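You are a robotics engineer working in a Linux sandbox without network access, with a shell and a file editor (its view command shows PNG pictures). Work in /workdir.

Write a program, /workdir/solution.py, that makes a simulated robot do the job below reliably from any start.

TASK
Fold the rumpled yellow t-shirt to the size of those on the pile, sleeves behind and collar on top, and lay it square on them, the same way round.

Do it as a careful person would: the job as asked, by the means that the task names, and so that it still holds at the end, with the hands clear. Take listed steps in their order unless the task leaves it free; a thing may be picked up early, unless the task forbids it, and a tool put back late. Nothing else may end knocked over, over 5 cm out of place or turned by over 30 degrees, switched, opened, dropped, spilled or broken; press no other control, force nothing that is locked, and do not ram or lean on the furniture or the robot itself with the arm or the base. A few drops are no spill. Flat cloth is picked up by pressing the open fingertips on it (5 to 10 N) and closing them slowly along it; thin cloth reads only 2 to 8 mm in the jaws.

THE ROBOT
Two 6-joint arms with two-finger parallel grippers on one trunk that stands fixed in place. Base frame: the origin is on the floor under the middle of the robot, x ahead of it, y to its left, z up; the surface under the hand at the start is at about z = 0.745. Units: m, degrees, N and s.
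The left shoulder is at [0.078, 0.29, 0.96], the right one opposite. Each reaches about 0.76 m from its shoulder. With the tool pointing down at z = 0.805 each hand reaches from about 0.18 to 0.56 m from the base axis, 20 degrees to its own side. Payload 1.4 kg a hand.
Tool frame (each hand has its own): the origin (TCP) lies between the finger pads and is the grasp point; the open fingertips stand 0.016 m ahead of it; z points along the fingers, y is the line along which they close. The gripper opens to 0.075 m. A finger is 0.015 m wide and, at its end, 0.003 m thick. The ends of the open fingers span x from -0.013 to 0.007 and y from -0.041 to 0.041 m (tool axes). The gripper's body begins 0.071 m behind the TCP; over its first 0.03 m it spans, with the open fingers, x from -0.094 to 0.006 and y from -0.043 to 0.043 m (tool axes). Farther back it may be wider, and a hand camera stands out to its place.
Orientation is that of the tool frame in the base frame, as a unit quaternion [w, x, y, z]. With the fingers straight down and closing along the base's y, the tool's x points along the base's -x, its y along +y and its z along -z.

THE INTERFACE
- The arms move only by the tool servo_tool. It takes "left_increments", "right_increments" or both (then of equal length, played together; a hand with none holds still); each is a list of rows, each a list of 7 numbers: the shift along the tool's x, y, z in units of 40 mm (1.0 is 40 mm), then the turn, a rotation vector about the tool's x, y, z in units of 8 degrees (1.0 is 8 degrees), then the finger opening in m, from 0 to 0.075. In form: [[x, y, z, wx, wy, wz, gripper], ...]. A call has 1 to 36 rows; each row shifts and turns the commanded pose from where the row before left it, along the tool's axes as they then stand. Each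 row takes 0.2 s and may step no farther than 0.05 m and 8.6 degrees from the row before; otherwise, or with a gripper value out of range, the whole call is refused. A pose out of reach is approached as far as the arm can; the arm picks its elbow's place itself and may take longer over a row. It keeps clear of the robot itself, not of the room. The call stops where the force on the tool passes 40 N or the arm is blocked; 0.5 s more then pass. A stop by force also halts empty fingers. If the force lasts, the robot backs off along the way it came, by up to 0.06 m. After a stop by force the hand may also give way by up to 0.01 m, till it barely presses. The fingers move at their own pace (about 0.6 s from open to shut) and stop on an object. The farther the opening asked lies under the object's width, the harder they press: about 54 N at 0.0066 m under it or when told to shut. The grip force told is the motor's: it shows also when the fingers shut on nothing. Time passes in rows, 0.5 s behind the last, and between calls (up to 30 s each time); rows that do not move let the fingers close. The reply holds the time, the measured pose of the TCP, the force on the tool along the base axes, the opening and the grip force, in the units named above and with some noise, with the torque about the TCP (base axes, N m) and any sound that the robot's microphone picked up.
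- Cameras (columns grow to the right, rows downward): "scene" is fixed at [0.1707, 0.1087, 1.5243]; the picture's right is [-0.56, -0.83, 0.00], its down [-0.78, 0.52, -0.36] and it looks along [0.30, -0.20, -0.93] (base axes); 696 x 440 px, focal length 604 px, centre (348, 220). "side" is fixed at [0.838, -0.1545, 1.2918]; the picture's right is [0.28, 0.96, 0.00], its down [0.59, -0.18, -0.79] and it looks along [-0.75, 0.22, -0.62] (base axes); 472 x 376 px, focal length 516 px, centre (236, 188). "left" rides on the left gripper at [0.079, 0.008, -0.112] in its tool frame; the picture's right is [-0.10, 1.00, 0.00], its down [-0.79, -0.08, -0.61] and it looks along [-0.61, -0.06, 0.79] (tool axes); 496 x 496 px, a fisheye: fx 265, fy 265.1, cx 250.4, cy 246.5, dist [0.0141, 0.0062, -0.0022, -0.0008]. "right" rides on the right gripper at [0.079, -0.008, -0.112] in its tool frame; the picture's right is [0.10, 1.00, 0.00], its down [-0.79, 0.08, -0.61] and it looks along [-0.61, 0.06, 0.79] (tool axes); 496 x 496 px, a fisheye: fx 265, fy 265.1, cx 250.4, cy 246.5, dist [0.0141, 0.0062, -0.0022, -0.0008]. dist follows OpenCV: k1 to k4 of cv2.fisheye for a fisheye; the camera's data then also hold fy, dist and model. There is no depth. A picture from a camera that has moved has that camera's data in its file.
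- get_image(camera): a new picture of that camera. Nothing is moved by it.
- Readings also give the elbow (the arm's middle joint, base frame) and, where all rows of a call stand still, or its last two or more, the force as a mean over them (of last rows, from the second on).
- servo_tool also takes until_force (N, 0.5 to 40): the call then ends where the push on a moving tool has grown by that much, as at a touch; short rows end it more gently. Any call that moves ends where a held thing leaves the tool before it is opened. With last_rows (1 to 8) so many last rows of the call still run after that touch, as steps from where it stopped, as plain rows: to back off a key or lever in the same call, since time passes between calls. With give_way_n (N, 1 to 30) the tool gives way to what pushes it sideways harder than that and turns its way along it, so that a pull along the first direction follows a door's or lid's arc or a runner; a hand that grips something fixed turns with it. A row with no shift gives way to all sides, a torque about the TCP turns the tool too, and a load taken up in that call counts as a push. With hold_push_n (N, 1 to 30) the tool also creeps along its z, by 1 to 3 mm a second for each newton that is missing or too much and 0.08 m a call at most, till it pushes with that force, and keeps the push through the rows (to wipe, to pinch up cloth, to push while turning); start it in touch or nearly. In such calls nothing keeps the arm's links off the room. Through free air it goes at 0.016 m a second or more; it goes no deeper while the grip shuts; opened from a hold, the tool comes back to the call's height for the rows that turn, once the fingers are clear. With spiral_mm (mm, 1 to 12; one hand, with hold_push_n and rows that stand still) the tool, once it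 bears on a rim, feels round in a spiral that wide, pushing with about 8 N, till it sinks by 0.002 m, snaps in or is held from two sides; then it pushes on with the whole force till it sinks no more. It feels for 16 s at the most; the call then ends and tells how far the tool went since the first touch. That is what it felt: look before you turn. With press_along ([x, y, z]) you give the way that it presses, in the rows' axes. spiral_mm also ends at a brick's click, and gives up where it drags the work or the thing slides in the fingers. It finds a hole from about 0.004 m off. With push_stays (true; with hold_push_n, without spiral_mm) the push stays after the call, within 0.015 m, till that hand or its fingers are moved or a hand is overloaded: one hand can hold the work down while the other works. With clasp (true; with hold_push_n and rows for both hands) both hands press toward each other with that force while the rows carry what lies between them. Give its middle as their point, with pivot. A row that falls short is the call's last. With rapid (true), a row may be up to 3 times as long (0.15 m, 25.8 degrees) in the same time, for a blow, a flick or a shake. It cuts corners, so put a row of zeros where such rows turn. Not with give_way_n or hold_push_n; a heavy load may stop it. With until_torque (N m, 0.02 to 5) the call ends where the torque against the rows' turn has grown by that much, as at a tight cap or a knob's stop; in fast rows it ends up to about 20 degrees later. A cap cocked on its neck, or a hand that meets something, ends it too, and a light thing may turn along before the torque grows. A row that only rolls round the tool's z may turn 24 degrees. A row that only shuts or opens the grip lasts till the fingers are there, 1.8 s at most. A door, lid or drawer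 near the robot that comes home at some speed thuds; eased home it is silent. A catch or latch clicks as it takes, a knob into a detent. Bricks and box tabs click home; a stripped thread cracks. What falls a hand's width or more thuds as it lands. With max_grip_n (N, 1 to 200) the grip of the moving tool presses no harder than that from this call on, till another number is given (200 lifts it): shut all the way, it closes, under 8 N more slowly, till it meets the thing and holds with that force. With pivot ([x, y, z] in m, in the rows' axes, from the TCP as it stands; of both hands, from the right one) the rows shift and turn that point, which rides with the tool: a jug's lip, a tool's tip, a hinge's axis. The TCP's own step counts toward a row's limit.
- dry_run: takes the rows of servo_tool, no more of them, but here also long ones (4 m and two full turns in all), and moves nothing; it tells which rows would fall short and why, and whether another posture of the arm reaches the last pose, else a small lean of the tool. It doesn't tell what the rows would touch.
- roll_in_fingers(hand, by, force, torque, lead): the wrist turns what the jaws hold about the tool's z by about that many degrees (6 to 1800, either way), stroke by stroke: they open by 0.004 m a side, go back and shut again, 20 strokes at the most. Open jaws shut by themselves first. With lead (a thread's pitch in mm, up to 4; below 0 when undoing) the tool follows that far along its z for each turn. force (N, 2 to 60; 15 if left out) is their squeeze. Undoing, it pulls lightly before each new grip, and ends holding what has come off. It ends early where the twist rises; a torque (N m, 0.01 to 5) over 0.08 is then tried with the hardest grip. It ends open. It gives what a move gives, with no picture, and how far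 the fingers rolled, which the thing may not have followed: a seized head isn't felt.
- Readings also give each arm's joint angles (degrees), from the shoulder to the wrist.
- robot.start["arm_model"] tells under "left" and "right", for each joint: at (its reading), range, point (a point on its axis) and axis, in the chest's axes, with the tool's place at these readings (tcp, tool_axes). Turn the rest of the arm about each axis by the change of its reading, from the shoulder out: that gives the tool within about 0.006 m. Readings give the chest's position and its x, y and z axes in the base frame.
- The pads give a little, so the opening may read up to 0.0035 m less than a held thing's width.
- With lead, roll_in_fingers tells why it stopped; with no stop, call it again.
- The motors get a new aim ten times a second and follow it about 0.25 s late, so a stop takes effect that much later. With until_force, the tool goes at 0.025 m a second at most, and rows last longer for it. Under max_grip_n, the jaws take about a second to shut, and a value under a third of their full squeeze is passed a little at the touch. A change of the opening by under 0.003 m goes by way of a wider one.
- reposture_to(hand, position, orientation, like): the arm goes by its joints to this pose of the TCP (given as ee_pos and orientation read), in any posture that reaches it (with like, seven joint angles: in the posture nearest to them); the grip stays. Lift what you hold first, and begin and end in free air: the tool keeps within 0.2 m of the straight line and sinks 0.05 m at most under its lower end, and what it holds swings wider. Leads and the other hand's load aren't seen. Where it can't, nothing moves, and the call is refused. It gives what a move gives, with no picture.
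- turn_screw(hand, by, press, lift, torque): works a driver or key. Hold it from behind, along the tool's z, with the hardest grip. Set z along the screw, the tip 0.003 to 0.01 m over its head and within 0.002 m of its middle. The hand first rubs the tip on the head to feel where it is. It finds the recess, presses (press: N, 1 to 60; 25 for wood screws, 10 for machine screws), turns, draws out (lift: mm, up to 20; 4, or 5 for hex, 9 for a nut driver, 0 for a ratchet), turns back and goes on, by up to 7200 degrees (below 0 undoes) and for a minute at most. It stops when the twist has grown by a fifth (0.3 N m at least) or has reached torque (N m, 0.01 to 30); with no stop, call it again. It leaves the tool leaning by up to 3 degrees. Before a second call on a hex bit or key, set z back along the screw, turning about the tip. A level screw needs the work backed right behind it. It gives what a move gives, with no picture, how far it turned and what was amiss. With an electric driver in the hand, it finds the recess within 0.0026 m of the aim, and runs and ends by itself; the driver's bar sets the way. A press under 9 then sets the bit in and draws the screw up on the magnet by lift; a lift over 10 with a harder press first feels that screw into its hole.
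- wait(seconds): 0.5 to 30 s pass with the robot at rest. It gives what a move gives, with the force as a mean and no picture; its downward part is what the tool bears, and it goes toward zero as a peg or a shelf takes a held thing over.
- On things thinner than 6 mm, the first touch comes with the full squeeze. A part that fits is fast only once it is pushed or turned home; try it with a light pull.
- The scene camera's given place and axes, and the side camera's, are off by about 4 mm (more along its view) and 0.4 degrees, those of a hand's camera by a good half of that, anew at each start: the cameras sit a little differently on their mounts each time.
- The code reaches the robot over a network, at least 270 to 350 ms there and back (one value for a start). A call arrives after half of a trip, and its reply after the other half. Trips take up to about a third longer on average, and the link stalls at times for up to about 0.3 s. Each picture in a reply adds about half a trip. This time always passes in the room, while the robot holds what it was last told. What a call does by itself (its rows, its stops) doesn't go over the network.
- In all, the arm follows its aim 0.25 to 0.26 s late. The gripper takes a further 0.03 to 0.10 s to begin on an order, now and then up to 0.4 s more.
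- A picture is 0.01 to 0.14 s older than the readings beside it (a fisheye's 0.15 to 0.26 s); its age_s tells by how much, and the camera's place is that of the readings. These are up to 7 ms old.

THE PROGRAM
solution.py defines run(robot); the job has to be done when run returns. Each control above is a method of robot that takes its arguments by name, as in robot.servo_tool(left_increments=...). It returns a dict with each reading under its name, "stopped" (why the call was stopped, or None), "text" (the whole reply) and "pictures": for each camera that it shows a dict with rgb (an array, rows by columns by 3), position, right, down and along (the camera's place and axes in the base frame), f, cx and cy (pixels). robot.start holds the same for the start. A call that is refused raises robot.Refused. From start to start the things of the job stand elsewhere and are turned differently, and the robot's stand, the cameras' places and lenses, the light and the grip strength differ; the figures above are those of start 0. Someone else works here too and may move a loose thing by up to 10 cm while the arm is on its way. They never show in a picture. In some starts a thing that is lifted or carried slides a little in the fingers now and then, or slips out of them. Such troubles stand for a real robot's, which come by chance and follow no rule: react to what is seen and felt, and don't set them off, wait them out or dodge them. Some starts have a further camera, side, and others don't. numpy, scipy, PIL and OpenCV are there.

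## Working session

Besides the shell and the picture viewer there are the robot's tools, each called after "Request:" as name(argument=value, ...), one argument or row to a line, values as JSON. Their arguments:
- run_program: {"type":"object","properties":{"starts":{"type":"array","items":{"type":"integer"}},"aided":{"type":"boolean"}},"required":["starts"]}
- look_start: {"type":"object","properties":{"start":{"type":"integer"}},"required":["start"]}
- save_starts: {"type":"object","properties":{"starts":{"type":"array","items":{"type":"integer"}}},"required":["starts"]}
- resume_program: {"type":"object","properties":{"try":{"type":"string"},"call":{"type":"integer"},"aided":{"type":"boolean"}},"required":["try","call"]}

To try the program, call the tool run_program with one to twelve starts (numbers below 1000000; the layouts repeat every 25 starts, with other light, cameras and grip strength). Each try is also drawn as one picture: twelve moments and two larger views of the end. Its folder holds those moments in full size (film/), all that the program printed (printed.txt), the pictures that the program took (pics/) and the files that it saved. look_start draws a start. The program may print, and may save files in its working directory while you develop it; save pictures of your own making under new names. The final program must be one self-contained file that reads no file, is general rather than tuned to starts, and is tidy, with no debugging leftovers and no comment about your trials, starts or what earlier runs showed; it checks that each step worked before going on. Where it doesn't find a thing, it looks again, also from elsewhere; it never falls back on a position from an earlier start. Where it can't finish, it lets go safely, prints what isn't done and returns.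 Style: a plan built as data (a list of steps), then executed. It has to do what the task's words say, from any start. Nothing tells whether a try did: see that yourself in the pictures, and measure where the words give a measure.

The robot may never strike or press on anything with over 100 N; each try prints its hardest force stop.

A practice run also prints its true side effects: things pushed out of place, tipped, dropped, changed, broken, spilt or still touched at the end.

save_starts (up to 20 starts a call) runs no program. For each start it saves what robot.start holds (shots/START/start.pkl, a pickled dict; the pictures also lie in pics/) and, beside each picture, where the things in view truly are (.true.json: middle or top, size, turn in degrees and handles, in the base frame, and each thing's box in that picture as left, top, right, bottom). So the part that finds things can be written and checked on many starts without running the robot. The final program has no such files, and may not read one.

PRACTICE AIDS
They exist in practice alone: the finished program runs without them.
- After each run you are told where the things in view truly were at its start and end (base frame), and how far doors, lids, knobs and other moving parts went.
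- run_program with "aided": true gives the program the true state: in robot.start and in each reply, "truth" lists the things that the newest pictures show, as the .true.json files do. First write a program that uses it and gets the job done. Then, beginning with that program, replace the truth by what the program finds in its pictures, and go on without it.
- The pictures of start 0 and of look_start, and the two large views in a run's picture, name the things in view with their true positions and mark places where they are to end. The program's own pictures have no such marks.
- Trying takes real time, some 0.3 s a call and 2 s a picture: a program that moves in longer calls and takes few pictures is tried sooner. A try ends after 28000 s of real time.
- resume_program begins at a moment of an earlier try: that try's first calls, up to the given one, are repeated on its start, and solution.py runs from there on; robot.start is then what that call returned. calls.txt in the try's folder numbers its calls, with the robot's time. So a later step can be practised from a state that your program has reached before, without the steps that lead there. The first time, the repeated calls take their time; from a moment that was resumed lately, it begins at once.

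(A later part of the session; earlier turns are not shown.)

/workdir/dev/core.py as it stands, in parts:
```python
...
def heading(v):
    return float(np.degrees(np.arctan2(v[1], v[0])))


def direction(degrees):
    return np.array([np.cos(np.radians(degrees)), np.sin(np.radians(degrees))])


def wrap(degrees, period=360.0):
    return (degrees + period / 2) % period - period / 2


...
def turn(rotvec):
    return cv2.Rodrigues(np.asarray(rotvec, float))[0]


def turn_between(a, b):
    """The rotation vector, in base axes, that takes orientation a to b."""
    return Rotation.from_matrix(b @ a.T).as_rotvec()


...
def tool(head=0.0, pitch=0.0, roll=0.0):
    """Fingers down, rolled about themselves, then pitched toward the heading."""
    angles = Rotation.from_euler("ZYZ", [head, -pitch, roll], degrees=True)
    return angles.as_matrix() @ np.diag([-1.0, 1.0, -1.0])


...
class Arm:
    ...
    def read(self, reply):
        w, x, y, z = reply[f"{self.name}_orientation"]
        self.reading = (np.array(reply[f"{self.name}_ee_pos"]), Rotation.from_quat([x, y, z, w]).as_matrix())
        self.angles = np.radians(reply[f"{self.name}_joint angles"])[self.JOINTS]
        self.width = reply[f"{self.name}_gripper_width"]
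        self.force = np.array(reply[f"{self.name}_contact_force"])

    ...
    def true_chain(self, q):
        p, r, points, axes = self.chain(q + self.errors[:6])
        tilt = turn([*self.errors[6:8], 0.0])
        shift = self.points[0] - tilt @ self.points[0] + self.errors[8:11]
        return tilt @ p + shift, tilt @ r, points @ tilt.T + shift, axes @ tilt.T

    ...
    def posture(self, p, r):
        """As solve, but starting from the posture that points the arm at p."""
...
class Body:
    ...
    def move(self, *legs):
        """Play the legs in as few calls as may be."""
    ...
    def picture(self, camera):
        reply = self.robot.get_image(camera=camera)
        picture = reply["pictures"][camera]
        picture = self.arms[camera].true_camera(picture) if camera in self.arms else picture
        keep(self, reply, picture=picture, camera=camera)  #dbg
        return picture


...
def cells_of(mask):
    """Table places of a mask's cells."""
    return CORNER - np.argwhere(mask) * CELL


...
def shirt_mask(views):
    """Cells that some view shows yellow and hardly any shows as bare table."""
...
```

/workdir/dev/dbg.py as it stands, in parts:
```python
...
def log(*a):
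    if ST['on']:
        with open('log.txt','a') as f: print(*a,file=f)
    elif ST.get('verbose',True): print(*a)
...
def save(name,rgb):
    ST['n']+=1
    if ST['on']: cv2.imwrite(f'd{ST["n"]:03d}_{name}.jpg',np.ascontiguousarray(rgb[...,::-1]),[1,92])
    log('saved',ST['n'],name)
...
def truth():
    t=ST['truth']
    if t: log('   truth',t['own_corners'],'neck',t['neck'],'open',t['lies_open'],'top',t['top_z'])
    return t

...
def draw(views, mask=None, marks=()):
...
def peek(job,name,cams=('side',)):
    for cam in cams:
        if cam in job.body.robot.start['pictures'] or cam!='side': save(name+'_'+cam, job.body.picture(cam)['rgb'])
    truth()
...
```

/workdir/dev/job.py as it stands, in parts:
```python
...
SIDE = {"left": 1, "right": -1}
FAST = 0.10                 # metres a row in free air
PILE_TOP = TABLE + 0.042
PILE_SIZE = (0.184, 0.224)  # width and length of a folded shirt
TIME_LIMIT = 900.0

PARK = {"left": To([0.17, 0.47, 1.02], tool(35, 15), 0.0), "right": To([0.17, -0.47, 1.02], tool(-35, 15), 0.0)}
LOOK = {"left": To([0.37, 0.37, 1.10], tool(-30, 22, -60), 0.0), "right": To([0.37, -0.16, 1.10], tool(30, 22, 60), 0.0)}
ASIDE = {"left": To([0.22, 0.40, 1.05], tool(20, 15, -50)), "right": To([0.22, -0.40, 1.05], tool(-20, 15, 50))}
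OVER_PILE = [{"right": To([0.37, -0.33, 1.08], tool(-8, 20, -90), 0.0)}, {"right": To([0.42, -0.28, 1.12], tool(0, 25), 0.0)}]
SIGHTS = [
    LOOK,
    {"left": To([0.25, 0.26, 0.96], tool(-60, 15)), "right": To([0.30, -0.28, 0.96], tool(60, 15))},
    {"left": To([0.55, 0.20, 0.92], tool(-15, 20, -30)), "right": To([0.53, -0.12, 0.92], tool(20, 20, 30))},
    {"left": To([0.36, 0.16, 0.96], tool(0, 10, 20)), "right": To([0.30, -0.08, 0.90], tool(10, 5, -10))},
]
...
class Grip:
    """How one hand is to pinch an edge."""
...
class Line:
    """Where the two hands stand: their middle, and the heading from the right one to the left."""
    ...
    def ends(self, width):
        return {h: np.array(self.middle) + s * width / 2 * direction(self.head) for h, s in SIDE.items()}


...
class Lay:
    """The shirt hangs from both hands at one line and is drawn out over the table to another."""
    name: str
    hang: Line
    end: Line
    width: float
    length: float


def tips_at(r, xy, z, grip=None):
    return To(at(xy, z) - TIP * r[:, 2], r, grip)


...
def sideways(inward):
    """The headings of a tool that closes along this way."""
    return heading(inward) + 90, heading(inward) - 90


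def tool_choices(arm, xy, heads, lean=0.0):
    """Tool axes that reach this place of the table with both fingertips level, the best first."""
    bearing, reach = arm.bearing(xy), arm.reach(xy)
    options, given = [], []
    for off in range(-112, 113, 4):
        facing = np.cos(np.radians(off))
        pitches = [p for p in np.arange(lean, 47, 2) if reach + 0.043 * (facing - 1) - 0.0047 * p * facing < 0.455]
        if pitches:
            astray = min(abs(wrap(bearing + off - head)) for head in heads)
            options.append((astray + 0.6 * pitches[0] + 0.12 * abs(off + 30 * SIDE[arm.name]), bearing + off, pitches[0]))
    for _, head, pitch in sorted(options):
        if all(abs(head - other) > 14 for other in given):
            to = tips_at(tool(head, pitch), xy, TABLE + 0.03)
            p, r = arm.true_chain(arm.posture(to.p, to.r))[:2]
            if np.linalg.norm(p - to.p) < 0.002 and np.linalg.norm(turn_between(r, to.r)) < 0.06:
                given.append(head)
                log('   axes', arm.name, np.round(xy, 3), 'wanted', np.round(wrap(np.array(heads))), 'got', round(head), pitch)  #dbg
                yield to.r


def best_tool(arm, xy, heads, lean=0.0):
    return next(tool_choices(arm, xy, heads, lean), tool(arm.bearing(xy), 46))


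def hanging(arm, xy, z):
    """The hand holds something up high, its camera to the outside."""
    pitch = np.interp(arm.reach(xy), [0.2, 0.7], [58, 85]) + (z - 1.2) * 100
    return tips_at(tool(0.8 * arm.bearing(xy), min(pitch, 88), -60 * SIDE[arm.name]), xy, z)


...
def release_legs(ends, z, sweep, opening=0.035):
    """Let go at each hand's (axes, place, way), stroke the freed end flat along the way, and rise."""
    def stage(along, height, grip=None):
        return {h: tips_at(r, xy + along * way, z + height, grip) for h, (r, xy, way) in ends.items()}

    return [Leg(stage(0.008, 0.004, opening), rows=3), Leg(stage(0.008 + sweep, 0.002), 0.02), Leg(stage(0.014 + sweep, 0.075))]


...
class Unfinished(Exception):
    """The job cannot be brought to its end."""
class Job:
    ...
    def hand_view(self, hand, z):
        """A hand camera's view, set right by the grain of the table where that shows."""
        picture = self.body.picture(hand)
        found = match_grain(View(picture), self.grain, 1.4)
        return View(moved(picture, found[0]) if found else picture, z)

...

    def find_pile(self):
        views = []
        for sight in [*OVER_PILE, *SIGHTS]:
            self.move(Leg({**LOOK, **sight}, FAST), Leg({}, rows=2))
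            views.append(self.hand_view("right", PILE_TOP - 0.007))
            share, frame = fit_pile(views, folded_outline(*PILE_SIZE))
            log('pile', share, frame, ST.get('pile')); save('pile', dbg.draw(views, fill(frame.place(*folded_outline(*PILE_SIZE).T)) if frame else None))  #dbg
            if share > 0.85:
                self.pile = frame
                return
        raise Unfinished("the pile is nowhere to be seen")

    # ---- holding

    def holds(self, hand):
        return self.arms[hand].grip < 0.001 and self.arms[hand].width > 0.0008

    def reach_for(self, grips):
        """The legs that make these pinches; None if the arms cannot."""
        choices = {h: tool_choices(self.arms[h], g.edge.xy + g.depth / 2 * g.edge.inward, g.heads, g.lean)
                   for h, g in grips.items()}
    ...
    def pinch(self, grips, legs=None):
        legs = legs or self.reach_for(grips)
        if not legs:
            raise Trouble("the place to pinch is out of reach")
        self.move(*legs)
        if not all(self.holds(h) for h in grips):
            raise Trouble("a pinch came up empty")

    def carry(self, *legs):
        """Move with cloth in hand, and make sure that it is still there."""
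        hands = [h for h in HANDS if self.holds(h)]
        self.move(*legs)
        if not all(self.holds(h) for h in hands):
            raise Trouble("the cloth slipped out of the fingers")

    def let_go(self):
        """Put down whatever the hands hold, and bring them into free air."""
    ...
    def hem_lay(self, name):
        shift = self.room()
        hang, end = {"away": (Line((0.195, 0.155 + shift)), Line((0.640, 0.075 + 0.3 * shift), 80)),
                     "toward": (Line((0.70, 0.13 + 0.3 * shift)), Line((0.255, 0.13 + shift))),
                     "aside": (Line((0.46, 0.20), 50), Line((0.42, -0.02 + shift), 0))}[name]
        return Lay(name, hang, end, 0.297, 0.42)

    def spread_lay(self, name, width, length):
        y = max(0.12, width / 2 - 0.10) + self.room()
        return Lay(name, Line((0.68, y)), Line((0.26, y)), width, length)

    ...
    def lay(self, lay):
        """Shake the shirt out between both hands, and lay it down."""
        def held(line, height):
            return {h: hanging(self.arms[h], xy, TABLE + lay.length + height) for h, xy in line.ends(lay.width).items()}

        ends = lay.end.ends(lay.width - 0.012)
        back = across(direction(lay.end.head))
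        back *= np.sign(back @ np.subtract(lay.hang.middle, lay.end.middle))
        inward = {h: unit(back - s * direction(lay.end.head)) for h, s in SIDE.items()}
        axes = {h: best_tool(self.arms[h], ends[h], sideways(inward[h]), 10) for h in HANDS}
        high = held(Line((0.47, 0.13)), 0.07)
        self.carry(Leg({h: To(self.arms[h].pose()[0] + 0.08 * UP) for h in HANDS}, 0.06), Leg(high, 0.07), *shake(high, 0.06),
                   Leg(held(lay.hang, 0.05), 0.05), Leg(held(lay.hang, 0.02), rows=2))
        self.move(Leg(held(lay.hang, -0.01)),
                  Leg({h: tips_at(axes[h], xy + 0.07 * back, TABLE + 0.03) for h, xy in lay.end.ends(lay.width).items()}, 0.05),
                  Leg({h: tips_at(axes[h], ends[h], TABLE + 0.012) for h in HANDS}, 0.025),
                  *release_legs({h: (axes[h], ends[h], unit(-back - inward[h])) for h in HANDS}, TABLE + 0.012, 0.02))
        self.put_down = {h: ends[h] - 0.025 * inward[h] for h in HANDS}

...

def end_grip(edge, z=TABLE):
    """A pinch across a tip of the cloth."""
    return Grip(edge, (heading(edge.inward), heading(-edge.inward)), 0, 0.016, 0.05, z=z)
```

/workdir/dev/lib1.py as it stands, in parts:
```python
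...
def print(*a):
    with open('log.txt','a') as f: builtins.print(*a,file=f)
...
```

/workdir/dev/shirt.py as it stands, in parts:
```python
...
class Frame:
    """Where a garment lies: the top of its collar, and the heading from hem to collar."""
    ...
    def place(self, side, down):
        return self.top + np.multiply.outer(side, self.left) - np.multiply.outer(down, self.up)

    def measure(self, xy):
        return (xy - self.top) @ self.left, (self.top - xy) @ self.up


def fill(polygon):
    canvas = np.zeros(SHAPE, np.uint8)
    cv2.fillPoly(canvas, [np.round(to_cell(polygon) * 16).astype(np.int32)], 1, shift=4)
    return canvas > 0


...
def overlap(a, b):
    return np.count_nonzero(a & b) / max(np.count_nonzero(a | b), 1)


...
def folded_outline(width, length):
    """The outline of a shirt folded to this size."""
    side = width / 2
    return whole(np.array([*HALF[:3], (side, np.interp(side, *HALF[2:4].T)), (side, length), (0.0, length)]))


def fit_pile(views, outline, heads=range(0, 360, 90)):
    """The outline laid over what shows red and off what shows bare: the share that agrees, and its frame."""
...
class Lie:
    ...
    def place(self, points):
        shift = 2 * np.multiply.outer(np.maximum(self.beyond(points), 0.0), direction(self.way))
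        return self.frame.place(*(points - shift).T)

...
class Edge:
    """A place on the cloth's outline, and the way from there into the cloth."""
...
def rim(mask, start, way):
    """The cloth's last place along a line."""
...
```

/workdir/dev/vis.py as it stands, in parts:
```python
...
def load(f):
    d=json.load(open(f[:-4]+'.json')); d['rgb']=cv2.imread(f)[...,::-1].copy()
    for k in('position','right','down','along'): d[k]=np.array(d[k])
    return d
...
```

Request:
run_program(
  starts=[0],
  aided=true,
)

```text
start 0: the program ran to its end; ended at 63 s after 99 calls; force stops 0; side effects: none; picture: runs/018_start0/film.png
truly, at the start (base frame, m): small yellow t-shirt middle [0.385, 0.145, 0.779], its own corners (two of the hem, then the upper outer ends) [[0.317, 0.145, 0.747], [0.374, 0.146, 0.746], [0.415, 0.051, 0.746], [0.327, 0.227, 0.751]], the middle of its top edge [0.477, 0.139, 0.746], 21% lying open; folded red t-shirt middle [0.363, -0.279, 0.776], turned -106.0 degrees; folded blue t-shirt middle [0.361, -0.275, 0.755], turned -109.0 degrees
truly, at the end (base frame, m): small yellow t-shirt middle [0.385, 0.145, 0.779], its own corners (two of the hem, then the upper outer ends) [[0.317, 0.145, 0.747], [0.374, 0.146, 0.746], [0.415, 0.051, 0.746], [0.327, 0.227, 0.751]], the middle of its top edge [0.477, 0.139, 0.746], 21% lying open; folded red t-shirt middle [0.363, -0.279, 0.776], turned -106.0 degrees; folded blue t-shirt middle [0.361, -0.275, 0.755], turned -109.0 degrees
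```

```bash
cd /workdir; cut -c1-330 runs/018_start0/log.txt; cat runs/018_start0/printed.txt; COLS=4 SC=1.2 python3 dev/surv.py 018
```

```text
#1 [2s cpu0.8 t=1.6] n=4 | l [0.169, 0.469, 1.019] e[-1, -1, -1] F[-1, -4, -4] w0.0 | r [0.172, -0.471, 1.019] e[2, -1, -1] F[0, 3, -4] w0.0
#2 [4s cpu0.8 t=3.8] n=7 | l [0.368, 0.372, 1.098] e[-2, 2, -2] F[-4, -1, -6] w0.0 | r [0.371, -0.163, 1.101] e[1, -3, 1] F[1, 1, 1] w0.0
#3 [6s cpu0.8 t=5.7] n=3 | l [0.36, 0.2, 1.054] e[0, 2, 0] F[-2, 0, -1] w0.0 | r [0.367, 0.046, 1.063] e[7, 4, 9] F[-9, -7, -8] w0.0
R E hang 0.327 -2 tilt0 d0.24 6 32 ['every row is in reach MISS right 0.009']
R E hang 0.327 -2 tilt0 d0.2 5 21 ok
R E hang 0.327 -2 tilt-20 d0.24 6 43 ['every row is in reach MISS right 0.020']
R E hang 0.327 -2 tilt-20 d0.2 6 31 ['every row is in reach MISS right 0.013']
R E hang 0.327 -2 tilt-40 d0.24 7 57 ['every row is in reach MISS right 0.021']
R E hang 0.327 -2 tilt-40 d0.2 7 48 ['every row is in reach MISS right 0.017']
R E end 0.327 -2 tl0 8 0 ok
R E end 0.327 -2 tl20 8 0 ok
R E end 0.327 -2 tl40 8 0 ok
R A end 0.327 -2 tilt0 8 5 ok
R A end 0.327 -2 tilt-15 8 0 ok
R E hang 0.363 -16 tilt0 d0.24 6 12 ok
R E hang 0.363 -16 tilt0 d0.2 5 6 ok
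R E hang 0.363 -16 tilt-20 d0.24 6 29 ['every row is in reach MISS right 0.013']
R E hang 0.363 -16 tilt-20 d0.2 6 25 ['every row is in reach MISS right 0.010']
R E hang 0.363 -16 tilt-40 d0.24 7 43 ['every row is in reach MISS right 0.017']
R E hang 0.363 -16 tilt-40 d0.2 6 44 ['every row is in reach MISS right 0.013']
R E end 0.363 -16 tl0 8 11 ok
R E end 0.363 -16 tl20 8 0 ok
R E end 0.363 -16 tl40 8 0 ok
R A end 0.363 -16 tilt0 8 0 ok
R A end 0.363 -16 tilt-15 8 0 ok
R E hang 0.353 9 tilt0 d0.24 6 26 ok
R E hang 0.353 9 tilt0 d0.2 5 21 ok
R E hang 0.353 9 tilt-20 d0.24 6 47 ['every row is in reach MISS right 0.012']
R E hang 0.353 9 tilt-20 d0.2 6 38 ok
R E hang 0.353 9 tilt-40 d0.24 7 62 ['every row is in reach MISS right 0.012']
R E hang 0.353 9 tilt-40 d0.2 7 61 ['every row is in reach MISS right 0.010']
R E end 0.353 9 tl0 8 0 ok
R E end 0.353 9 tl20 8 0 ok
R E end 0.353 9 tl40 8 0 ok
R A end 0.353 9 tilt0 8 15 ok
R A end 0.353 9 tilt-15 8 8 ok
R E hang 0.408 17 tilt0 d0.24 7 26 ok
R E hang 0.408 17 tilt0 d0.2 6 23 ok
R E hang 0.408 17 tilt-20 d0.24 7 41 ok
R E hang 0.408 17 tilt-20 d0.2 7 42 ok
R E hang 0.408 17 tilt-40 d0.24 8 61 ok
R E hang 0.408 17 tilt-40 d0.2 8 63 ok
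R E end 0.408 17 tl0 9 2 ok
R E end 0.408 17 tl20 9 2 ok
R E end 0.408 17 tl40 9 2 ok
R A end 0.408 17 tilt0 9 19 ok
R A end 0.408 17 tilt-15 9 12 ok
R E hang 0.434 -1 tilt0 d0.24 7 14 ok
R E hang 0.434 -1 tilt0 d0.2 6 12 ok
R E hang 0.434 -1 tilt-20 d0.24 7 30 ok
R E hang 0.434 -1 tilt-20 d0.2 7 30 ok
R E hang 0.434 -1 tilt-40 d0.24 8 45 ['every row is in reach MISS right 0.012']
R E hang 0.434 -1 tilt-40 d0.2 8 45 ['every row is in reach MISS right 0.011']
R E end 0.434 -1 tl0 9 6 ok
R E end 0.434 -1 tl20 9 0 ok
R E end 0.434 -1 tl40 9 0 ok
R A end 0.434 -1 tilt0 9 0 ok
R A end 0.434 -1 tilt-15 9 0 ok
R E hang 0.33 17 tilt0 d0.24 7 35 ok
R E hang 0.33 17 tilt0 d0.2 6 29 ok
R E hang 0.33 17 tilt-20 d0.24 7 44 ok
R E hang 0.33 17 tilt-20 d0.2 7 42 ok
R E hang 0.33 17 tilt-40 d0.24 8 68 ['every row is in reach MISS right 0.012']
R E hang 0.33 17 tilt-40 d0.2 8 67 ['every row is in reach MISS right 0.011']
R E end 0.33 17 tl0 9 5 ok
R E end 0.33 17 tl20 9 5 ok
R E end 0.33 17 tl40 9 5 ok
R A end 0.33 17 tilt0 9 28 ["left: row 9 (row 9: the arm would meet the robot's body; short by 0.026 m and 0.0 degrees; no clear posture re"]
R A end 0.33 17 tilt-15 9 18 ["left: row 9 (row 9: the arm would meet the robot's body; short by 0.015 m and 0.0 degrees; no clear posture re"]
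R E hang 0.33 -17 tilt0 d0.24 7 24 ['every row is in reach MISS right 0.009']
R E hang 0.33 -17 tilt0 d0.2 6 13 ok
R E hang 0.33 -17 tilt-20 d0.24 7 32 ['every row is in reach MISS right 0.018']
R E hang 0.33 -17 tilt-20 d0.2 7 27 ['every row is in reach MISS right 0.013']
R E hang 0.33 -17 tilt-40 d0.24 8 48 ['every row is in reach MISS right 0.022']
R E hang 0.33 -17 tilt-40 d0.2 7 45 ['every row is in reach MISS right 0.018']
R E end 0.33 -17 tl0 9 7 ok
R E end 0.33 -17 tl20 9 0 ok
R E end 0.33 -17 tl40 9 0 ok
R A end 0.33 -17 tilt0 9 0 ok
R A end 0.33 -17 tilt-15 9 0 ok
#4 [61s cpu7.8 t=39.8] n=4 | l [0.456, 0.281, 1.239] e[2, 1, -1] F[3, -1, 5] w0.0 | r [0.457, -0.023, 1.233] e[0, 4, -6] F[4, 3, 4] w0.0
   axes left [0.665 0.215] wanted [-55. 125.] got -56 46
   axes right [ 0.615 -0.065] wanted [-145.   35.] got 35 32
R away 18 5 ['left: row 5.. (row 5: joint 4 at its end (1 is at the shoulder); short by 0.031 m and 1.0 degrees; another pos']
   axes left [0.255 0.272] wanted [  45. -135.] got 44 10
   axes right [ 0.255 -0.012] wanted [135. -45.] got 136 10
R toward 18 0 ["right: row 17.. (row 17: the arm would meet the robot's body; short by 0.009 m and 0.0 degrees; another postur"]
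   axes left [ 0.562 -0.02 ] wanted [-135.   45.] got 20 44
   axes right [ 0.277 -0.02 ] wanted [135. -45.] got 136 10
R aside 16 5 ['right: row 16 (row 16: the arm would meet the other arm; short by 0.043 m and 0.0 degrees; another posture of ']
   axes left [0.26  0.264] wanted [  45. -135.] got 46 10
   axes right [ 0.26  -0.024] wanted [135. -45.] got 134 10
R side 18 0 ["right: row 18 (row 18: the arm would meet the robot's body; short by 0.067 m and 0.0 degrees; another posture "]
   axes left [0.26  0.329] wanted [  45. -135.] got 44 10
   axes right [ 0.26  -0.089] wanted [135. -45.] got 135 10
R cuffs 17 0 ["right: row 17 (row 17: the arm would meet the robot's body; short by 0.072 m and 0.0 degrees; another posture "]
   axes left [0.26  0.384] wanted [  45. -135.] got 43 10
   axes right [ 0.26  -0.094] wanted [135. -45.] got 134 10
R diag 18 0 ["right: row 17 (row 17: the arm would meet the robot's body; short by 0.004 m and 0.0 degrees; another posture "]
R half 0.055 28 9 0 ok
R half 0.055 35 9 0 ok
R half 0.065 28 9 0 ok
R half 0.065 35 9 0 ok
#5 [74s cpu9.7 t=48.0] n=11 | l [0.37, 0.37, 1.099] e[0, 0, -1] F[-2, -2, -3] w0.0 | r [0.37, -0.332, 1.081] e[0, -2, 1] F[1, 0, 2] w0.0
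#6 pic right
saved 1 pile
#7 [79s cpu9.8 t=50.9] n=7 | l [0.37, 0.37, 1.099] e[0, 0, -1] F[-2, -1, -2] w0.0 | r [0.419, -0.28, 1.12] e[-1, 0, 0] F[-4, 0, -4] w0.0
#8 pic right
saved 2 pile
#9 [83s cpu9.8 t=53.1] n=5 | l [0.37, 0.37, 1.099] e[0, 0, -1] F[-2, -1, -2] w0.0 | r [0.371, -0.161, 1.097] e[1, -1, -3] F[1, 0, -1] w0.0
#10 [88s cpu9.9 t=58.2] n=21 | l [0.108, 0.053, 0.948] e[-2, 3, -2] F[2, 4, -2] w0.0
#11 [91s cpu10.0 t=61.9] n=14 | l [0.368, 0.373, 1.099] e[-2, 3, -1] F[-2, -1, -2] w0.0 | r [0.371, -0.161, 1.097] e[1, -1, -3] F[2, 1, 1] w0.0
#12 [92s cpu10.0 t=63.0] n=1 | l [0.368, 0.374, 1.1] e[-2, 4, 0] F[-1, -2, -3] w0.0 | r [0.371, -0.161, 1.097] e[1, -1, -3] F[1, 0, 1] w0.0
```

View /workdir/pics/v.jpg

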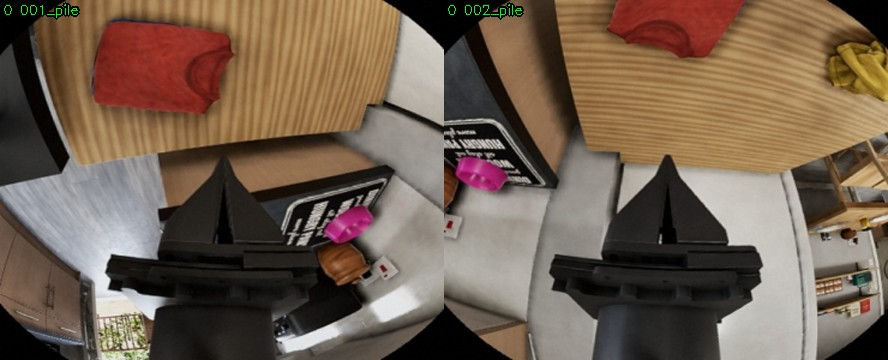

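```bash
cd /workdir/dev; cat > t10.py <<'EOF'
import pickle
from job import *
st=pickle.load(open('../shots/0/start.pkl','rb'))
A={h:Arm(h,st) for h in HANDS}
def show(h,to,name=''):
    a=A[h]; q=a.posture(np.array(to.p),to.r); p,r=a.true_chain(q)[:2]
    print(name,h,np.round(to.p,3),np.degrees(q).round(),round(np.linalg.norm(p-to.p)*1000),round(np.degrees(np.linalg.norm(turn_between(r,to.r)))))
for x in (0.47,0.35,0.25,0.22,0.195):
    for y in (0.30,0.27):
        show('left',hanging(A['left'],[x,y],1.215))
for roll in (0,-30,-60,30):
  for pitch in (60,75):
    show('left',tips_at(tool(0,pitch,roll),[0.195,0.30],1.215),f'{roll} {pitch}')
    show('left',tips_at(tool(0,pitch,roll),[0.195,0.30],1.155),f'{roll} {pitch}')
show('right',hanging(A['right'],[0.195,0.0],1.215))
for cx,cy,hd in [(0.327,-0.272,-2),(0.363,-0.279,-16),(0.408,-0.277,17),(0.33,-0.29,17),(0.33,-0.29,-17)]:
    g=Frame(np.array([cx,cy])+0.112*direction(hd),hd)
    for lean,tilt in ((28,0),(28,25),(10,25),(15,40)):
        r=turn(np.radians(tilt)*np.cross(at(g.up,0),UP))@tool(g.head+90,lean)
        show('right',tips_at(r,g.place(-0.07,0.24),1.01),f'{cx} {hd} {lean} {tilt}')
EOF
python3 t10.py
```

```text
 left [0.455 0.3   1.22 ] [  9. -16.  95.  30.  98. -57.] 0 0
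 left [0.455 0.271 1.22 ] [ 14. -15.  94.  30. 100. -57.] 0 0
 left [0.336 0.3   1.222] [ 16. -32.  96.  53. 104. -53.] 0 0
 left [0.336 0.271 1.222] [ 23. -31.  95.  53. 106. -52.] 0 0
 left [0.236 0.3   1.223] [ 41. -39.  88.  79. 124. -36.] 0 0
 left [0.236 0.272 1.223] [ 51. -38.  87.  79. 126. -34.] 0 0
 left [0.206 0.3   1.223] [ 51. -46.  89.  82. 124. -32.] 1 10
 left [0.206 0.272 1.223] [ 69. -44.  87.  86. 133. -24.] 0 10
 left [0.181 0.3   1.223] [-33. -52.  88.  86.  53. -76.] 0 9
 left [0.181 0.272 1.223] [-25. -52.  89.  86.  49. -78.] 0 11
0 60 left [0.181 0.3   1.223] [  0. -44.  81.  83.  90.   0.] 0 0
0 60 left [0.181 0.3   1.163] [ -0. -56. 102.  74.  90.   0.] 0 0
0 75 left [0.18  0.3   1.219] [ -0. -59.  98.  66.  90.  -0.] 0 0
0 75 left [0.18  0.3   1.159] [ -0. -71. 115.  61.  90.  -0.] 0 0
-30 60 left [0.181 0.3   1.223] [-39. -49.  85.  86.  52. -49.] 0 6
-30 60 left [0.181 0.3   1.163] [-51. -58. 102.  86.  44. -59.] 0 5
-30 75 left [0.18  0.3   1.219] [-35. -60.  98.  71.  56. -40.] 0 0
-30 75 left [0.18  0.3   1.159] [-35. -72. 115.  65.  56. -40.] 0 0
-60 60 left [0.181 0.3   1.223] [-34. -52.  89.  86.  52. -77.] 0 9
-60 60 left [0.181 0.3   1.163] [-46. -62. 105.  86.  45. -87.] 0 7
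-60 75 left [0.18  0.3   1.219] [-47. -64. 100.  75.  45. -76.] 0 0
-60 75 left [0.18  0.3   1.159] [-47. -76. 116.  71.  45. -76.] 0 0
30 60 left [0.181 0.3   1.223] [ 39. -49.  85.  86. 128.  49.] 0 6
30 60 left [0.181 0.3   1.163] [ 51. -58. 102.  86. 136.  59.] 0 5
30 75 left [0.18  0.3   1.219] [ 35. -60.  98.  71. 124.  40.] 0 0
30 75 left [0.18  0.3   1.159] [ 35. -72. 115.  65. 124.  40.] 0 0
 right [ 0.186 -0.012  1.221] [ 87. -22.  93.  47. 122. -44.] 0 0
0.327 -2 28 0 right [ 0.196 -0.345  1.024] [  3. -36. 119.  86.  93. -79.] 9 32
0.327 -2 28 25 right [ 0.19  -0.345  1.023] [ -28.  -50.  126.   86.   69. -114.] 0 17
0.327 -2 10 25 right [ 0.19  -0.34   1.024] [ -22.  -51.  126.   85.   72. -109.] 0 0
0.327 -2 15 40 right [ 0.187 -0.341  1.022] [ -32.  -66.  134.   79.   66. -114.] 0 9
0.363 -16 28 0 right [ 0.219 -0.318  1.024] [ -9. -29. 115.  86.  73. -79.] 1 12
0.363 -16 28 25 right [ 0.213 -0.317  1.023] [ -25.  -47.  126.   81.   58. -100.] 0 0
0.363 -16 10 25 right [ 0.213 -0.312  1.024] [ 14. -47. 126.  74.  93. -63.] 0 0
0.363 -16 15 40 right [ 0.21  -0.312  1.022] [ 22. -64. 136.  67. 100. -61.] 0 0
0.408 17 28 0 right [ 0.308 -0.389  1.024] [ -13.   -6.  100.   86.   87. -114.] 0 26
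0.408 17 28 25 right [ 0.303 -0.39   1.023] [ -20.  -22.  115.   70.   77. -114.] 0 30
0.408 17 10 25 right [ 0.301 -0.386  1.024] [ -16.  -28.  120.   65.   82. -114.] 0 16
0.408 17 15 40 right [ 0.298 -0.388  1.022] [ -23.  -40.  132.   52.   72. -114.] 0 23
0.33 17 28 0 right [ 0.23  -0.402  1.024] [ -15.  -24.  115.   86.   95. -114.] 1 35
0.33 17 28 25 right [ 0.225 -0.403  1.023] [ -27.  -25.  114.   86.   82. -114.] 1 38
0.33 17 10 25 right [ 0.223 -0.399  1.024] [ -18.  -47.  130.   71.   91. -114.] 0 27
0.33 17 15 40 right [ 0.22  -0.401  1.022] [ -24.  -61.  139.   62.   85. -114.] 1 37
0.33 -17 28 0 right [ 0.185 -0.327  1.024] [  2. -38. 118.  86.  87. -65.] 9 24
0.33 -17 28 25 right [ 0.179 -0.325  1.023] [-25. -54. 127.  86.  66. -98.] 0 7
0.33 -17 10 25 right [ 0.18  -0.32   1.024] [ 15. -54. 127.  81.  94. -61.] 0 0
0.33 -17 15 40 right [ 0.176 -0.321  1.022] [ 16. -72. 134.  75.  94. -65.] 0 3
```

```bash
cd /workdir/dev; python3 - <<'EOF'
s=open('job.py').read()
s=s.replace('''OVER_PILE = [{"right": To([0.37, -0.33, 1.08], tool(-8, 20, -90), 0.0)}, {"right": To([0.42, -0.28, 1.12], tool(0, 25), 0.0)}]''',
'''OVER_PILE = [{**LOOK, "right": To([0.38, -0.27, 1.10], tool(15, 24, -100), 0.0)},
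             {**LOOK, "right": To([0.38, -0.27, 1.10], tool(-15, 24, 100), 0.0)}]''')
s=s.replace('''    width: float
    length: float
''','''    heads: tuple            # of the left and the right tool at the end
    width: float
    length: float
''')
s=s.replace('''        if pitches:
            astray''','''        off_trunk = abs(np.cos(np.radians(bearing + off))) <= np.interp(xy[0], [0.21, 0.29], [0.25, 1.0])
        if pitches and off_trunk:
            astray''')
s=s.replace('''    return tips_at(tool(0.8 * arm.bearing(xy), min(pitch, 88), -60 * SIDE[arm.name]), xy, z)''',
'''    roll = np.interp(arm.reach(xy), [0.25, 0.4], [0, -60 * SIDE[arm.name]])
    return tips_at(tool(0.8 * arm.bearing(xy), min(pitch, 88), roll), xy, z)


def carrying(arms, frame, down, z, half):
    """Both hands hold one edge of the folded shirt, across the frame, leaning toward each other."""
    poses = {}
    for h, s in SIDE.items():
        xy = frame.place(s * half, down)
        bearing, reach = arms[h].bearing(xy), arms[h].reach(xy)
        head = np.clip(wrap(frame.head - s * 85 - bearing), *np.interp(reach, [0.42, 0.62], [100, 20]) * np.array([-1, 1])) + bearing
        pitch = np.interp(reach, [0.48, 0.7], [24, 58]) + (z - 0.8) * np.interp(reach, [0.3, 0.6], [-40, 70])
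        forward = np.radians(np.interp(z, [0.8, 1.0], [0, 22]) * np.interp(reach, [0.35, 0.55], [1, 0]))
        poses[h] = tips_at(turn(forward * np.cross(at(direction(bearing), 0.0), UP)) @ tool(head, pitch), xy, z)
    return poses''')
s=s.replace('''        hang, end = {"away": (Line((0.195, 0.155 + shift)), Line((0.640, 0.075 + 0.3 * shift), 80)),
                     "toward": (Line((0.70, 0.13 + 0.3 * shift)), Line((0.255, 0.13 + shift))),
                     "aside": (Line((0.46, 0.20), 50), Line((0.42, -0.02 + shift), 0))}[name]
        return Lay(name, hang, end, 0.297, 0.42)''','''        course = {"away": (Line((0.195, 0.155 + shift)), Line((0.640, 0.075 + 0.3 * shift), 80), (-45, 35)),
                  "toward": (Line((0.70, 0.13 + 0.3 * shift)), Line((0.26, 0.13 + shift)), (-105, 105)),
                  "aside": (Line((0.46, 0.20), 50), Line((0.43, -0.02 + shift), 0), (-55, 100))}[name]
        return Lay(name, *course, 0.297, 0.42)''')
s=s.replace("Lay(name, Line((0.68, y)), Line((0.26, y)), width, length)","Lay(name, Line((0.68, y)), Line((0.27, y)), (-105, 105), width, length)")
s=s.replace("axes = {h: best_tool(self.arms[h], ends[h], sideways(inward[h]), 10) for h in HANDS}","axes = {h: best_tool(self.arms[h], ends[h] - 0.02 * back, (head,), 10) for h, head in zip(HANDS, lay.heads)}")
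old=s[s.index('    def find_pile(self):'):s.index('    # ---- holding')]
new='''    def look_at_pile(self, z, sights=OVER_PILE):
        views = []
        for sight in sights:
            self.move(Leg(sight, FAST), Leg({}, rows=2))
            views.append(self.hand_view("right", z))
        return views

    def find_pile(self):
        for sights in (OVER_PILE, SIGHTS):
            views = self.look_at_pile(PILE_TOP - 0.007, sights)
            share, frame = fit_pile(views, FOLDED)
            log('pile', share, frame, ST.get('pile')); save('pile', dbg.draw(views, fill(frame.place(*FOLDED.T)) if frame else None))  #dbg
            if share > 0.8:
                self.pile = frame
                return
        raise Unfinished("the pile is nowhere to be seen")

'''
s=s.replace(old,new)
s=s.replace("folded_outline(*PILE_SIZE)","FOLDED").replace("TIME_LIMIT = 900.0","FOLDED = folded_outline(*PILE_SIZE)\nTIME_LIMIT = 900.0")
s=s.replace('''

def end_grip(edge, z=TABLE):
    """A pinch across a tip of the cloth."""
    return Grip(edge, (heading(edge.inward), heading(-edge.inward)), 0, 0.016, 0.05, z=z)
''','''
    def stack(self):
        """Lift the folded shirt by its collar end, and turn it over onto the pile."""
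        if ST.get('variant') == 'A': return self.stack_a()  #dbg
        f, half = self.frame, 0.07
        length = f.measure(rim(self.mask, f.place(0.0, 0.1), -f.up))[1]
        self.pinch({h: Grip(Edge(rim(self.mask, f.place(-s * half, 0.1), f.up), -f.up), (f.head + 180 - s * 90,), 24, 0.05, 0.064, 6)
                    for h, s in SIDE.items()})
        dbg.peek(self, 'grip', HANDS)  #dbg
        turned = Frame(f.place(0.0, length), wrap(f.head + 180))
        half += 0.002

        def over(frame, down, z):
            return carrying(self.arms, frame, down, z, half)

        self.carry(Leg(over(turned, length - 0.06, 0.86)), Leg(over(turned, 0.06, 0.96)), Leg(over(turned, 0.06, 1.06)))
        dbg.peek(self, 'hang', ('side', 'left'))  #dbg
        g = self.pile
        self.carry(Leg(over(g, 0.17, 1.06)), Leg(over(g, 0.235, 1.04), 0.02), Leg({}, rows=2))
        dbg.peek(self, 'above', ('scene', 'left', 'right'))  #dbg
        end = over(g, 0.035, PILE_TOP + 0.018)
        self.move(Leg(over(g, 0.235, PILE_TOP + 0.19), 0.02), Leg(over(g, 0.08, PILE_TOP + 0.055), 0.025), Leg(end, 0.02),
                  *release_legs({h: (end[h].r, g.place(s * half, 0.035), g.up) for h, s in SIDE.items()}, PILE_TOP + 0.02, 0.025, 0.05))

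    def stack_a(self):  #dbg
        f, half = self.frame, 0.072  #dbg
        self.pinch({h: Grip(Edge(rim(self.mask, f.place(-s * half, 0.1), -f.up), f.up), (f.head + 180 - s * 90,), 24, 0.04, 0.06) for h, s in SIDE.items()})  #dbg
        turned = Frame(f.place(0.0, 0.224), wrap(f.head + 180)); g = self.pile  #dbg
        over = lambda frame, down, z: carrying(self.arms, frame, down, z, half + 0.002)  #dbg
        self.carry(Leg(over(turned, 0.05, 0.86)), Leg(over(turned, 0.14, 0.97)), Leg(over(turned, 0.14, 1.06)))  #dbg
        dbg.peek(self, 'hang', ('side', 'left'))  #dbg
        self.carry(Leg(over(g, 0.07, 1.06)), Leg(over(g, -0.005, 1.03), 0.02), Leg({}, rows=2))  #dbg
        dbg.peek(self, 'above', ('scene', 'left', 'right'))  #dbg
        end = over(g, 0.2, PILE_TOP + 0.018)  #dbg
        self.move(Leg(over(g, -0.005, PILE_TOP + 0.2), 0.02), Leg(over(g, 0.155, PILE_TOP + 0.06), 0.025), Leg(end, 0.02),  #dbg
                  *release_legs({h: (end[h].r, g.place(s * half, 0.2), -g.up) for h, s in SIDE.items()}, PILE_TOP + 0.02, 0.02, 0.05))  #dbg

    def check(self):
        """Measure the shirt against the pile."""
        views = self.look_at_pile(PILE_TOP + 0.012)
        mask = shirt_mask(views)
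        save('end', dbg.draw(views, mask, self.pile.place(*FOLDED.T))); save('end_right', views[0].picture['rgb']); dbg.truth()  #dbg
        self.move(Leg(PARK, FAST))
        dbg.peek(self, 'end', ('scene', 'side'))  #dbg
        side, down = self.pile.measure(cells_of(mask))
        log('END', np.percentile(side, [0.3, 99.7]).round(3), np.percentile(down, [0.3, 99.7]).round(3), overlap(mask, fill(self.pile.place(*FOLDED.T))))  #dbg


@dataclass
class Step:
    """One step of the plan, and the step to go back to if it goes wrong."""
    what: str
    do: object
    fall_back: object = None


PLAN = [
    Step("calibrate the arms", Job.calibrate),
    Step("find the pile", Job.find_pile),
    Step("lay the shirt out flat, face down", Job.lay_out),
    Step("fold the hem's corners in", Job.fold_hem_corners, Job.lay_out),
    Step("fold the sleeves in", Job.fold_sleeves, Job.lay_out),
    Step("fold the hem up to the collar", Job.fold_in_half, Job.lay_out),
    Step("look at the pile again", Job.find_pile),
    Step("turn the shirt over onto the pile", Job.stack, Job.lay_out),
    Step("check the result", Job.check, Job.lay_out),
]


def run(robot, job=None, index=0):
    job = job or Job(robot)
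    while index < len(PLAN):
        step = PLAN[index]
        log('STEP', step.what, job.body.time)  #dbg
        try:
            if job.body.time > TIME_LIMIT + 200:
                raise Unfinished("the time is up")
            step.do(job)
            index += 1
        except (Trouble, robot.Refused) as trouble:
            print(f"Could not {step.what}: {trouble}. Trying again.")
            log('TROUBLE', trouble)  #dbg
            job.let_go()
            if step.fall_back and ST.get('once'): return  #dbg
            if step.fall_back:
                index = [other.do for other in PLAN].index(step.fall_back)
        except Unfinished as reason:
            job.let_go()
            print(f"Stopped, as {reason}. Not done: " + "; ".join(other.what for other in PLAN[index:]) + ".")
            return
    print("The shirt lies folded on the pile.")
''')
s=s.replace('''def tool_choices(''','''def end_grip(edge, z=TABLE):
    """A pinch across a tip of the cloth."""
    return Grip(edge, (heading(edge.inward), heading(-edge.inward)), 0, 0.016, 0.05, z=z)


def tool_choices(''',1)
open('job.py','w').write(s)
EOF
cat > t10.py <<'EOF'
import pickle
from job import *
st=pickle.load(open('../shots/0/start.pkl','rb'))
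A={h:Arm(h,st) for h in HANDS}
def show(h,to,name=''):
    a=A[h]; q=a.posture(np.array(to.p),to.r); p,r=a.true_chain(q)[:2]
    cam=p+r@np.array([0.079,0,-0.112])
    print(name,h,np.round(to.p,3),np.degrees(q).round(),round(np.linalg.norm(p-to.p)*1000),round(np.degrees(np.linalg.norm(turn_between(r,to.r)))),'z',r[:,2].round(2),'cam',cam.round(2))
for s in OVER_PILE: show('right',s['right'])
for cx,cy,hd in [(0.327,-0.272,-2),(0.408,-0.277,17),(0.434,-0.286,-1),(0.33,-0.29,-17)]:
    g=Frame(np.array([cx,cy])+0.112*direction(hd),hd)
    for down,z in ((0.235,1.04),(0.035,0.805),(-0.01,0.88),(-0.005,1.03)):
        for h,to in carrying(A,g,down,z,0.072).items(): show(h,to,f'{cx} {hd} {down} {z}')
g=Frame(np.array([0.46,0.12]),-10)
for down,z in ((0.16,0.86),(0.06,0.96),(0.06,1.06)):
    for h,to in carrying(A,g,down,z,0.072).items(): show(h,to,f'{down} {z}')
EOF
python3 t10.py
```

```text
 right [ 0.38 -0.27  1.1 ] [-7. -5. 86. 76. 81. 80.] 0 0 z [ 0.39  0.11 -0.91] cam [ 0.33 -0.2   1.21]
 right [ 0.38 -0.27  1.1 ] [ 19.  -1.  83.  78. 103. -68.] 0 0 z [ 0.39 -0.11 -0.91] cam [ 0.33 -0.34  1.21]
0.327 -2 0.235 1.04 left [ 0.206 -0.185  1.052] [ 71.  26.  64.  48.  80. -12.] 0 0 z [ 0.05 -0.68 -0.73] cam [ 0.2  -0.05  1.08]
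0.327 -2 0.235 1.04 right [ 0.195 -0.342  1.055] [ -7. -46. 117.  86.  83. -90.] 0 5 z [ 0.4   0.07 -0.91] cam [ 0.14 -0.43  1.15]
0.327 -2 0.035 0.805 left [ 0.404 -0.192  0.816] [ 51.  56.  68.  15.  71. -21.] 0 0 z [ 0.13 -0.69 -0.71] cam [ 0.38 -0.06  0.84]
0.327 -2 0.035 0.805 right [ 0.401 -0.353  0.82 ] [-13.  26. 110.  46.  66. -97.] 0 0 z [ 0.06  0.4  -0.91] cam [ 0.39 -0.47  0.89]
0.327 -2 -0.01 0.88 left [ 0.447 -0.192  0.889] [ 48.  50.  67.  11.  70. -15.] 0 0 z [ 0.25 -0.77 -0.59] cam [ 0.41 -0.06  0.89]
0.327 -2 -0.01 0.88 right [ 0.444 -0.354  0.895] [-12.  22.  97.  56.  66. -96.] 0 0 z [ 0.16  0.38 -0.91] cam [ 0.42 -0.47  0.97]
0.327 -2 -0.005 1.03 left [ 0.442 -0.19   1.037] [ 47.  39.  61.  19.  67. -12.] 0 0 z [ 0.27 -0.86 -0.44] cam [ 0.4  -0.06  1.01]
0.327 -2 -0.005 1.03 right [ 0.436 -0.353  1.044] [-12.   9.  82.  73.  67. -95.] 0 0 z [ 0.33  0.33 -0.88] cam [ 0.4  -0.46  1.11]
0.408 17 0.235 1.04 left [ 0.264 -0.232  1.049] [69. 29. 68. 28. 91.  1.] 0 0 z [ 0.31 -0.76 -0.57] cam [ 0.21 -0.1   1.05]
0.408 17 0.235 1.04 right [ 0.305 -0.384  1.055] [ -19.  -20.  106.   74.   76. -101.] 0 0 z [ 0.38  0.13 -0.91] cam [ 0.26 -0.48  1.14]
0.408 17 0.035 0.805 left [ 0.456 -0.175  0.816] [ 47.  57.  67.  10.  75. -14.] 0 0 z [ 0.28 -0.68 -0.68] cam [ 0.41 -0.05  0.83]
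0.408 17 0.035 0.805 right [ 0.502 -0.33   0.82 ] [ -7.  45.  77.  59.  66. -96.] 0 0 z [ 0.02  0.41 -0.91] cam [ 0.5  -0.45  0.89]
0.408 17 -0.01 0.88 left [ 0.498 -0.16   0.889] [ 42.  52.  66.  10.  70. -15.] 0 0 z [ 0.32 -0.76 -0.57] cam [ 0.44 -0.03  0.89]
0.408 17 -0.01 0.88 right [ 0.543 -0.317  0.894] [ -6.  44.  63.  64.  63. -78.] 0 0 z [ 0.18  0.43 -0.88] cam [ 0.5  -0.43  0.96]
0.408 17 -0.005 1.03 left [ 0.493 -0.16   1.037] [ 41.  40.  59.  17.  67. -11.] 0 0 z [ 0.35 -0.84 -0.41] cam [ 0.44 -0.04  1.01]
0.408 17 -0.005 1.03 right [ 0.537 -0.319  1.043] [ -9.  39.  39.  86.  56. -80.] 0 5 z [ 0.32  0.51 -0.8 ] cam [ 0.49 -0.44  1.09]
0.434 -1 0.235 1.04 left [ 0.311 -0.199  1.05 ] [ 58.  33.  59.  39.  68. -18.] 0 0 z [ 0.06 -0.79 -0.61] cam [ 0.3  -0.06  1.06]
0.434 -1 0.235 1.04 right [ 0.304 -0.359  1.055] [-13. -22. 108.  74.  75. -98.] 0 0 z [ 0.38  0.17 -0.91] cam [ 0.26 -0.45  1.14]
0.434 -1 0.035 0.805 left [ 0.507 -0.203  0.814] [ 44.  69.  51.   7.  70. -14.] 0 0 z [ 0.3  -0.77 -0.56] cam [ 0.46 -0.08  0.81]
0.434 -1 0.035 0.805 right [ 0.508 -0.366  0.82 ] [-12.  47.  75.  58.  66. -91.] 0 0 z [ 0.08  0.4  -0.91] cam [ 0.49 -0.48  0.89]
0.434 -1 -0.01 0.88 left [ 0.551 -0.203  0.887] [ 41.  69.  38.  11.  68. -12.] 0 0 z [ 0.36 -0.82 -0.44] cam [ 0.5  -0.08  0.87]
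0.434 -1 -0.01 0.88 right [ 0.55  -0.367  0.894] [-13.  46.  61.  63.  61. -72.] 0 0 z [ 0.27  0.43 -0.86] cam [ 0.49 -0.48  0.95]
0.434 -1 -0.005 1.03 left [ 0.546 -0.202  1.034] [41. 58. 36. 14. 65. -7.] 0 0 z [ 0.39 -0.88 -0.27] cam [ 0.49 -0.08  0.99]
0.434 -1 -0.005 1.03 right [ 0.544 -0.368  1.043] [-16.  43.  34.  86.  53. -75.] 0 5 z [ 0.4   0.51 -0.76] cam [ 0.48 -0.48  1.08]
0.33 -17 0.235 1.04 left [ 0.235 -0.175  1.052] [ 65.  30.  56.  57.  67. -30.] 0 0 z [-0.11 -0.66 -0.74] cam [ 0.26 -0.04  1.08]
0.33 -17 0.235 1.04 right [ 0.184 -0.326  1.054] [ -8. -48. 117.  86.  78. -76.] 0 1 z [ 0.45  0.14 -0.88] cam [ 0.11 -0.41  1.13]
0.33 -17 0.035 0.805 left [ 0.422 -0.232  0.815] [ 52.  62.  60.   9.  71. -16.] 0 0 z [ 0.19 -0.76 -0.62] cam [ 0.39 -0.1   0.82]
0.33 -17 0.035 0.805 right [ 0.38  -0.387  0.82 ] [-20.  22. 116.  41.  66. -88.] 0 0 z [ 0.16  0.37 -0.91] cam [ 0.34 -0.5   0.89]
0.33 -17 -0.01 0.88 left [ 0.464 -0.243  0.887] [ 49.  60.  55.   5.  68. -12.] 0 0 z [ 0.25 -0.85 -0.47] cam [ 0.43 -0.11  0.87]
0.33 -17 -0.01 0.88 right [ 0.421 -0.4    0.894] [-20.  17. 104.  50.  66. -87.] 0 0 z [ 0.26  0.33 -0.91] cam [ 0.37 -0.51  0.96]
0.33 -17 -0.005 1.03 left [ 0.459 -0.241  1.035] [48. 48. 51. 10. 66. -9.] 0 0 z [ 0.26 -0.91 -0.31] cam [ 0.42 -0.11  0.99]
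0.33 -17 -0.005 1.03 right [ 0.414 -0.397  1.044] [-19.   3.  89.  67.  68. -86.] 0 0 z [ 0.43  0.25 -0.86] cam [ 0.35 -0.5   1.11]
0.16 0.86 left [0.314 0.225 0.875] [ 12.  -4. 133.  42.  68. -83.] 0 0 z [ 0.07 -0.4  -0.91] cam [0.32 0.34 0.95]
0.16 0.86 right [0.288 0.07  0.874] [ 57.  24. 102.  27.  83. -16.] 0 0 z [ 0.14  0.45 -0.88] cam [ 0.25 -0.05  0.94]
0.06 0.96 left [0.41  0.208 0.974] [ 11.   4. 104.  54.  67. -83.] 0 0 z [ 0.21 -0.43 -0.88] cam [0.4  0.33 1.04]
0.06 0.96 right [0.385 0.051 0.973] [ 44.  25.  78.  44.  75. -27.] 0 0 z [ 0.18  0.54 -0.82] cam [ 0.35 -0.07  1.02]
0.06 1.06 left [0.409 0.208 1.074] [ 12.   3.  83.  72.  69. -83.] 0 0 z [ 0.28 -0.43 -0.86] cam [0.39 0.33 1.14]
0.06 1.06 right [0.385 0.05  1.072] [ 44.  26.  56.  62.  73. -27.] 0 0 z [ 0.21  0.59 -0.78] cam [ 0.35 -0.08  1.11]
```

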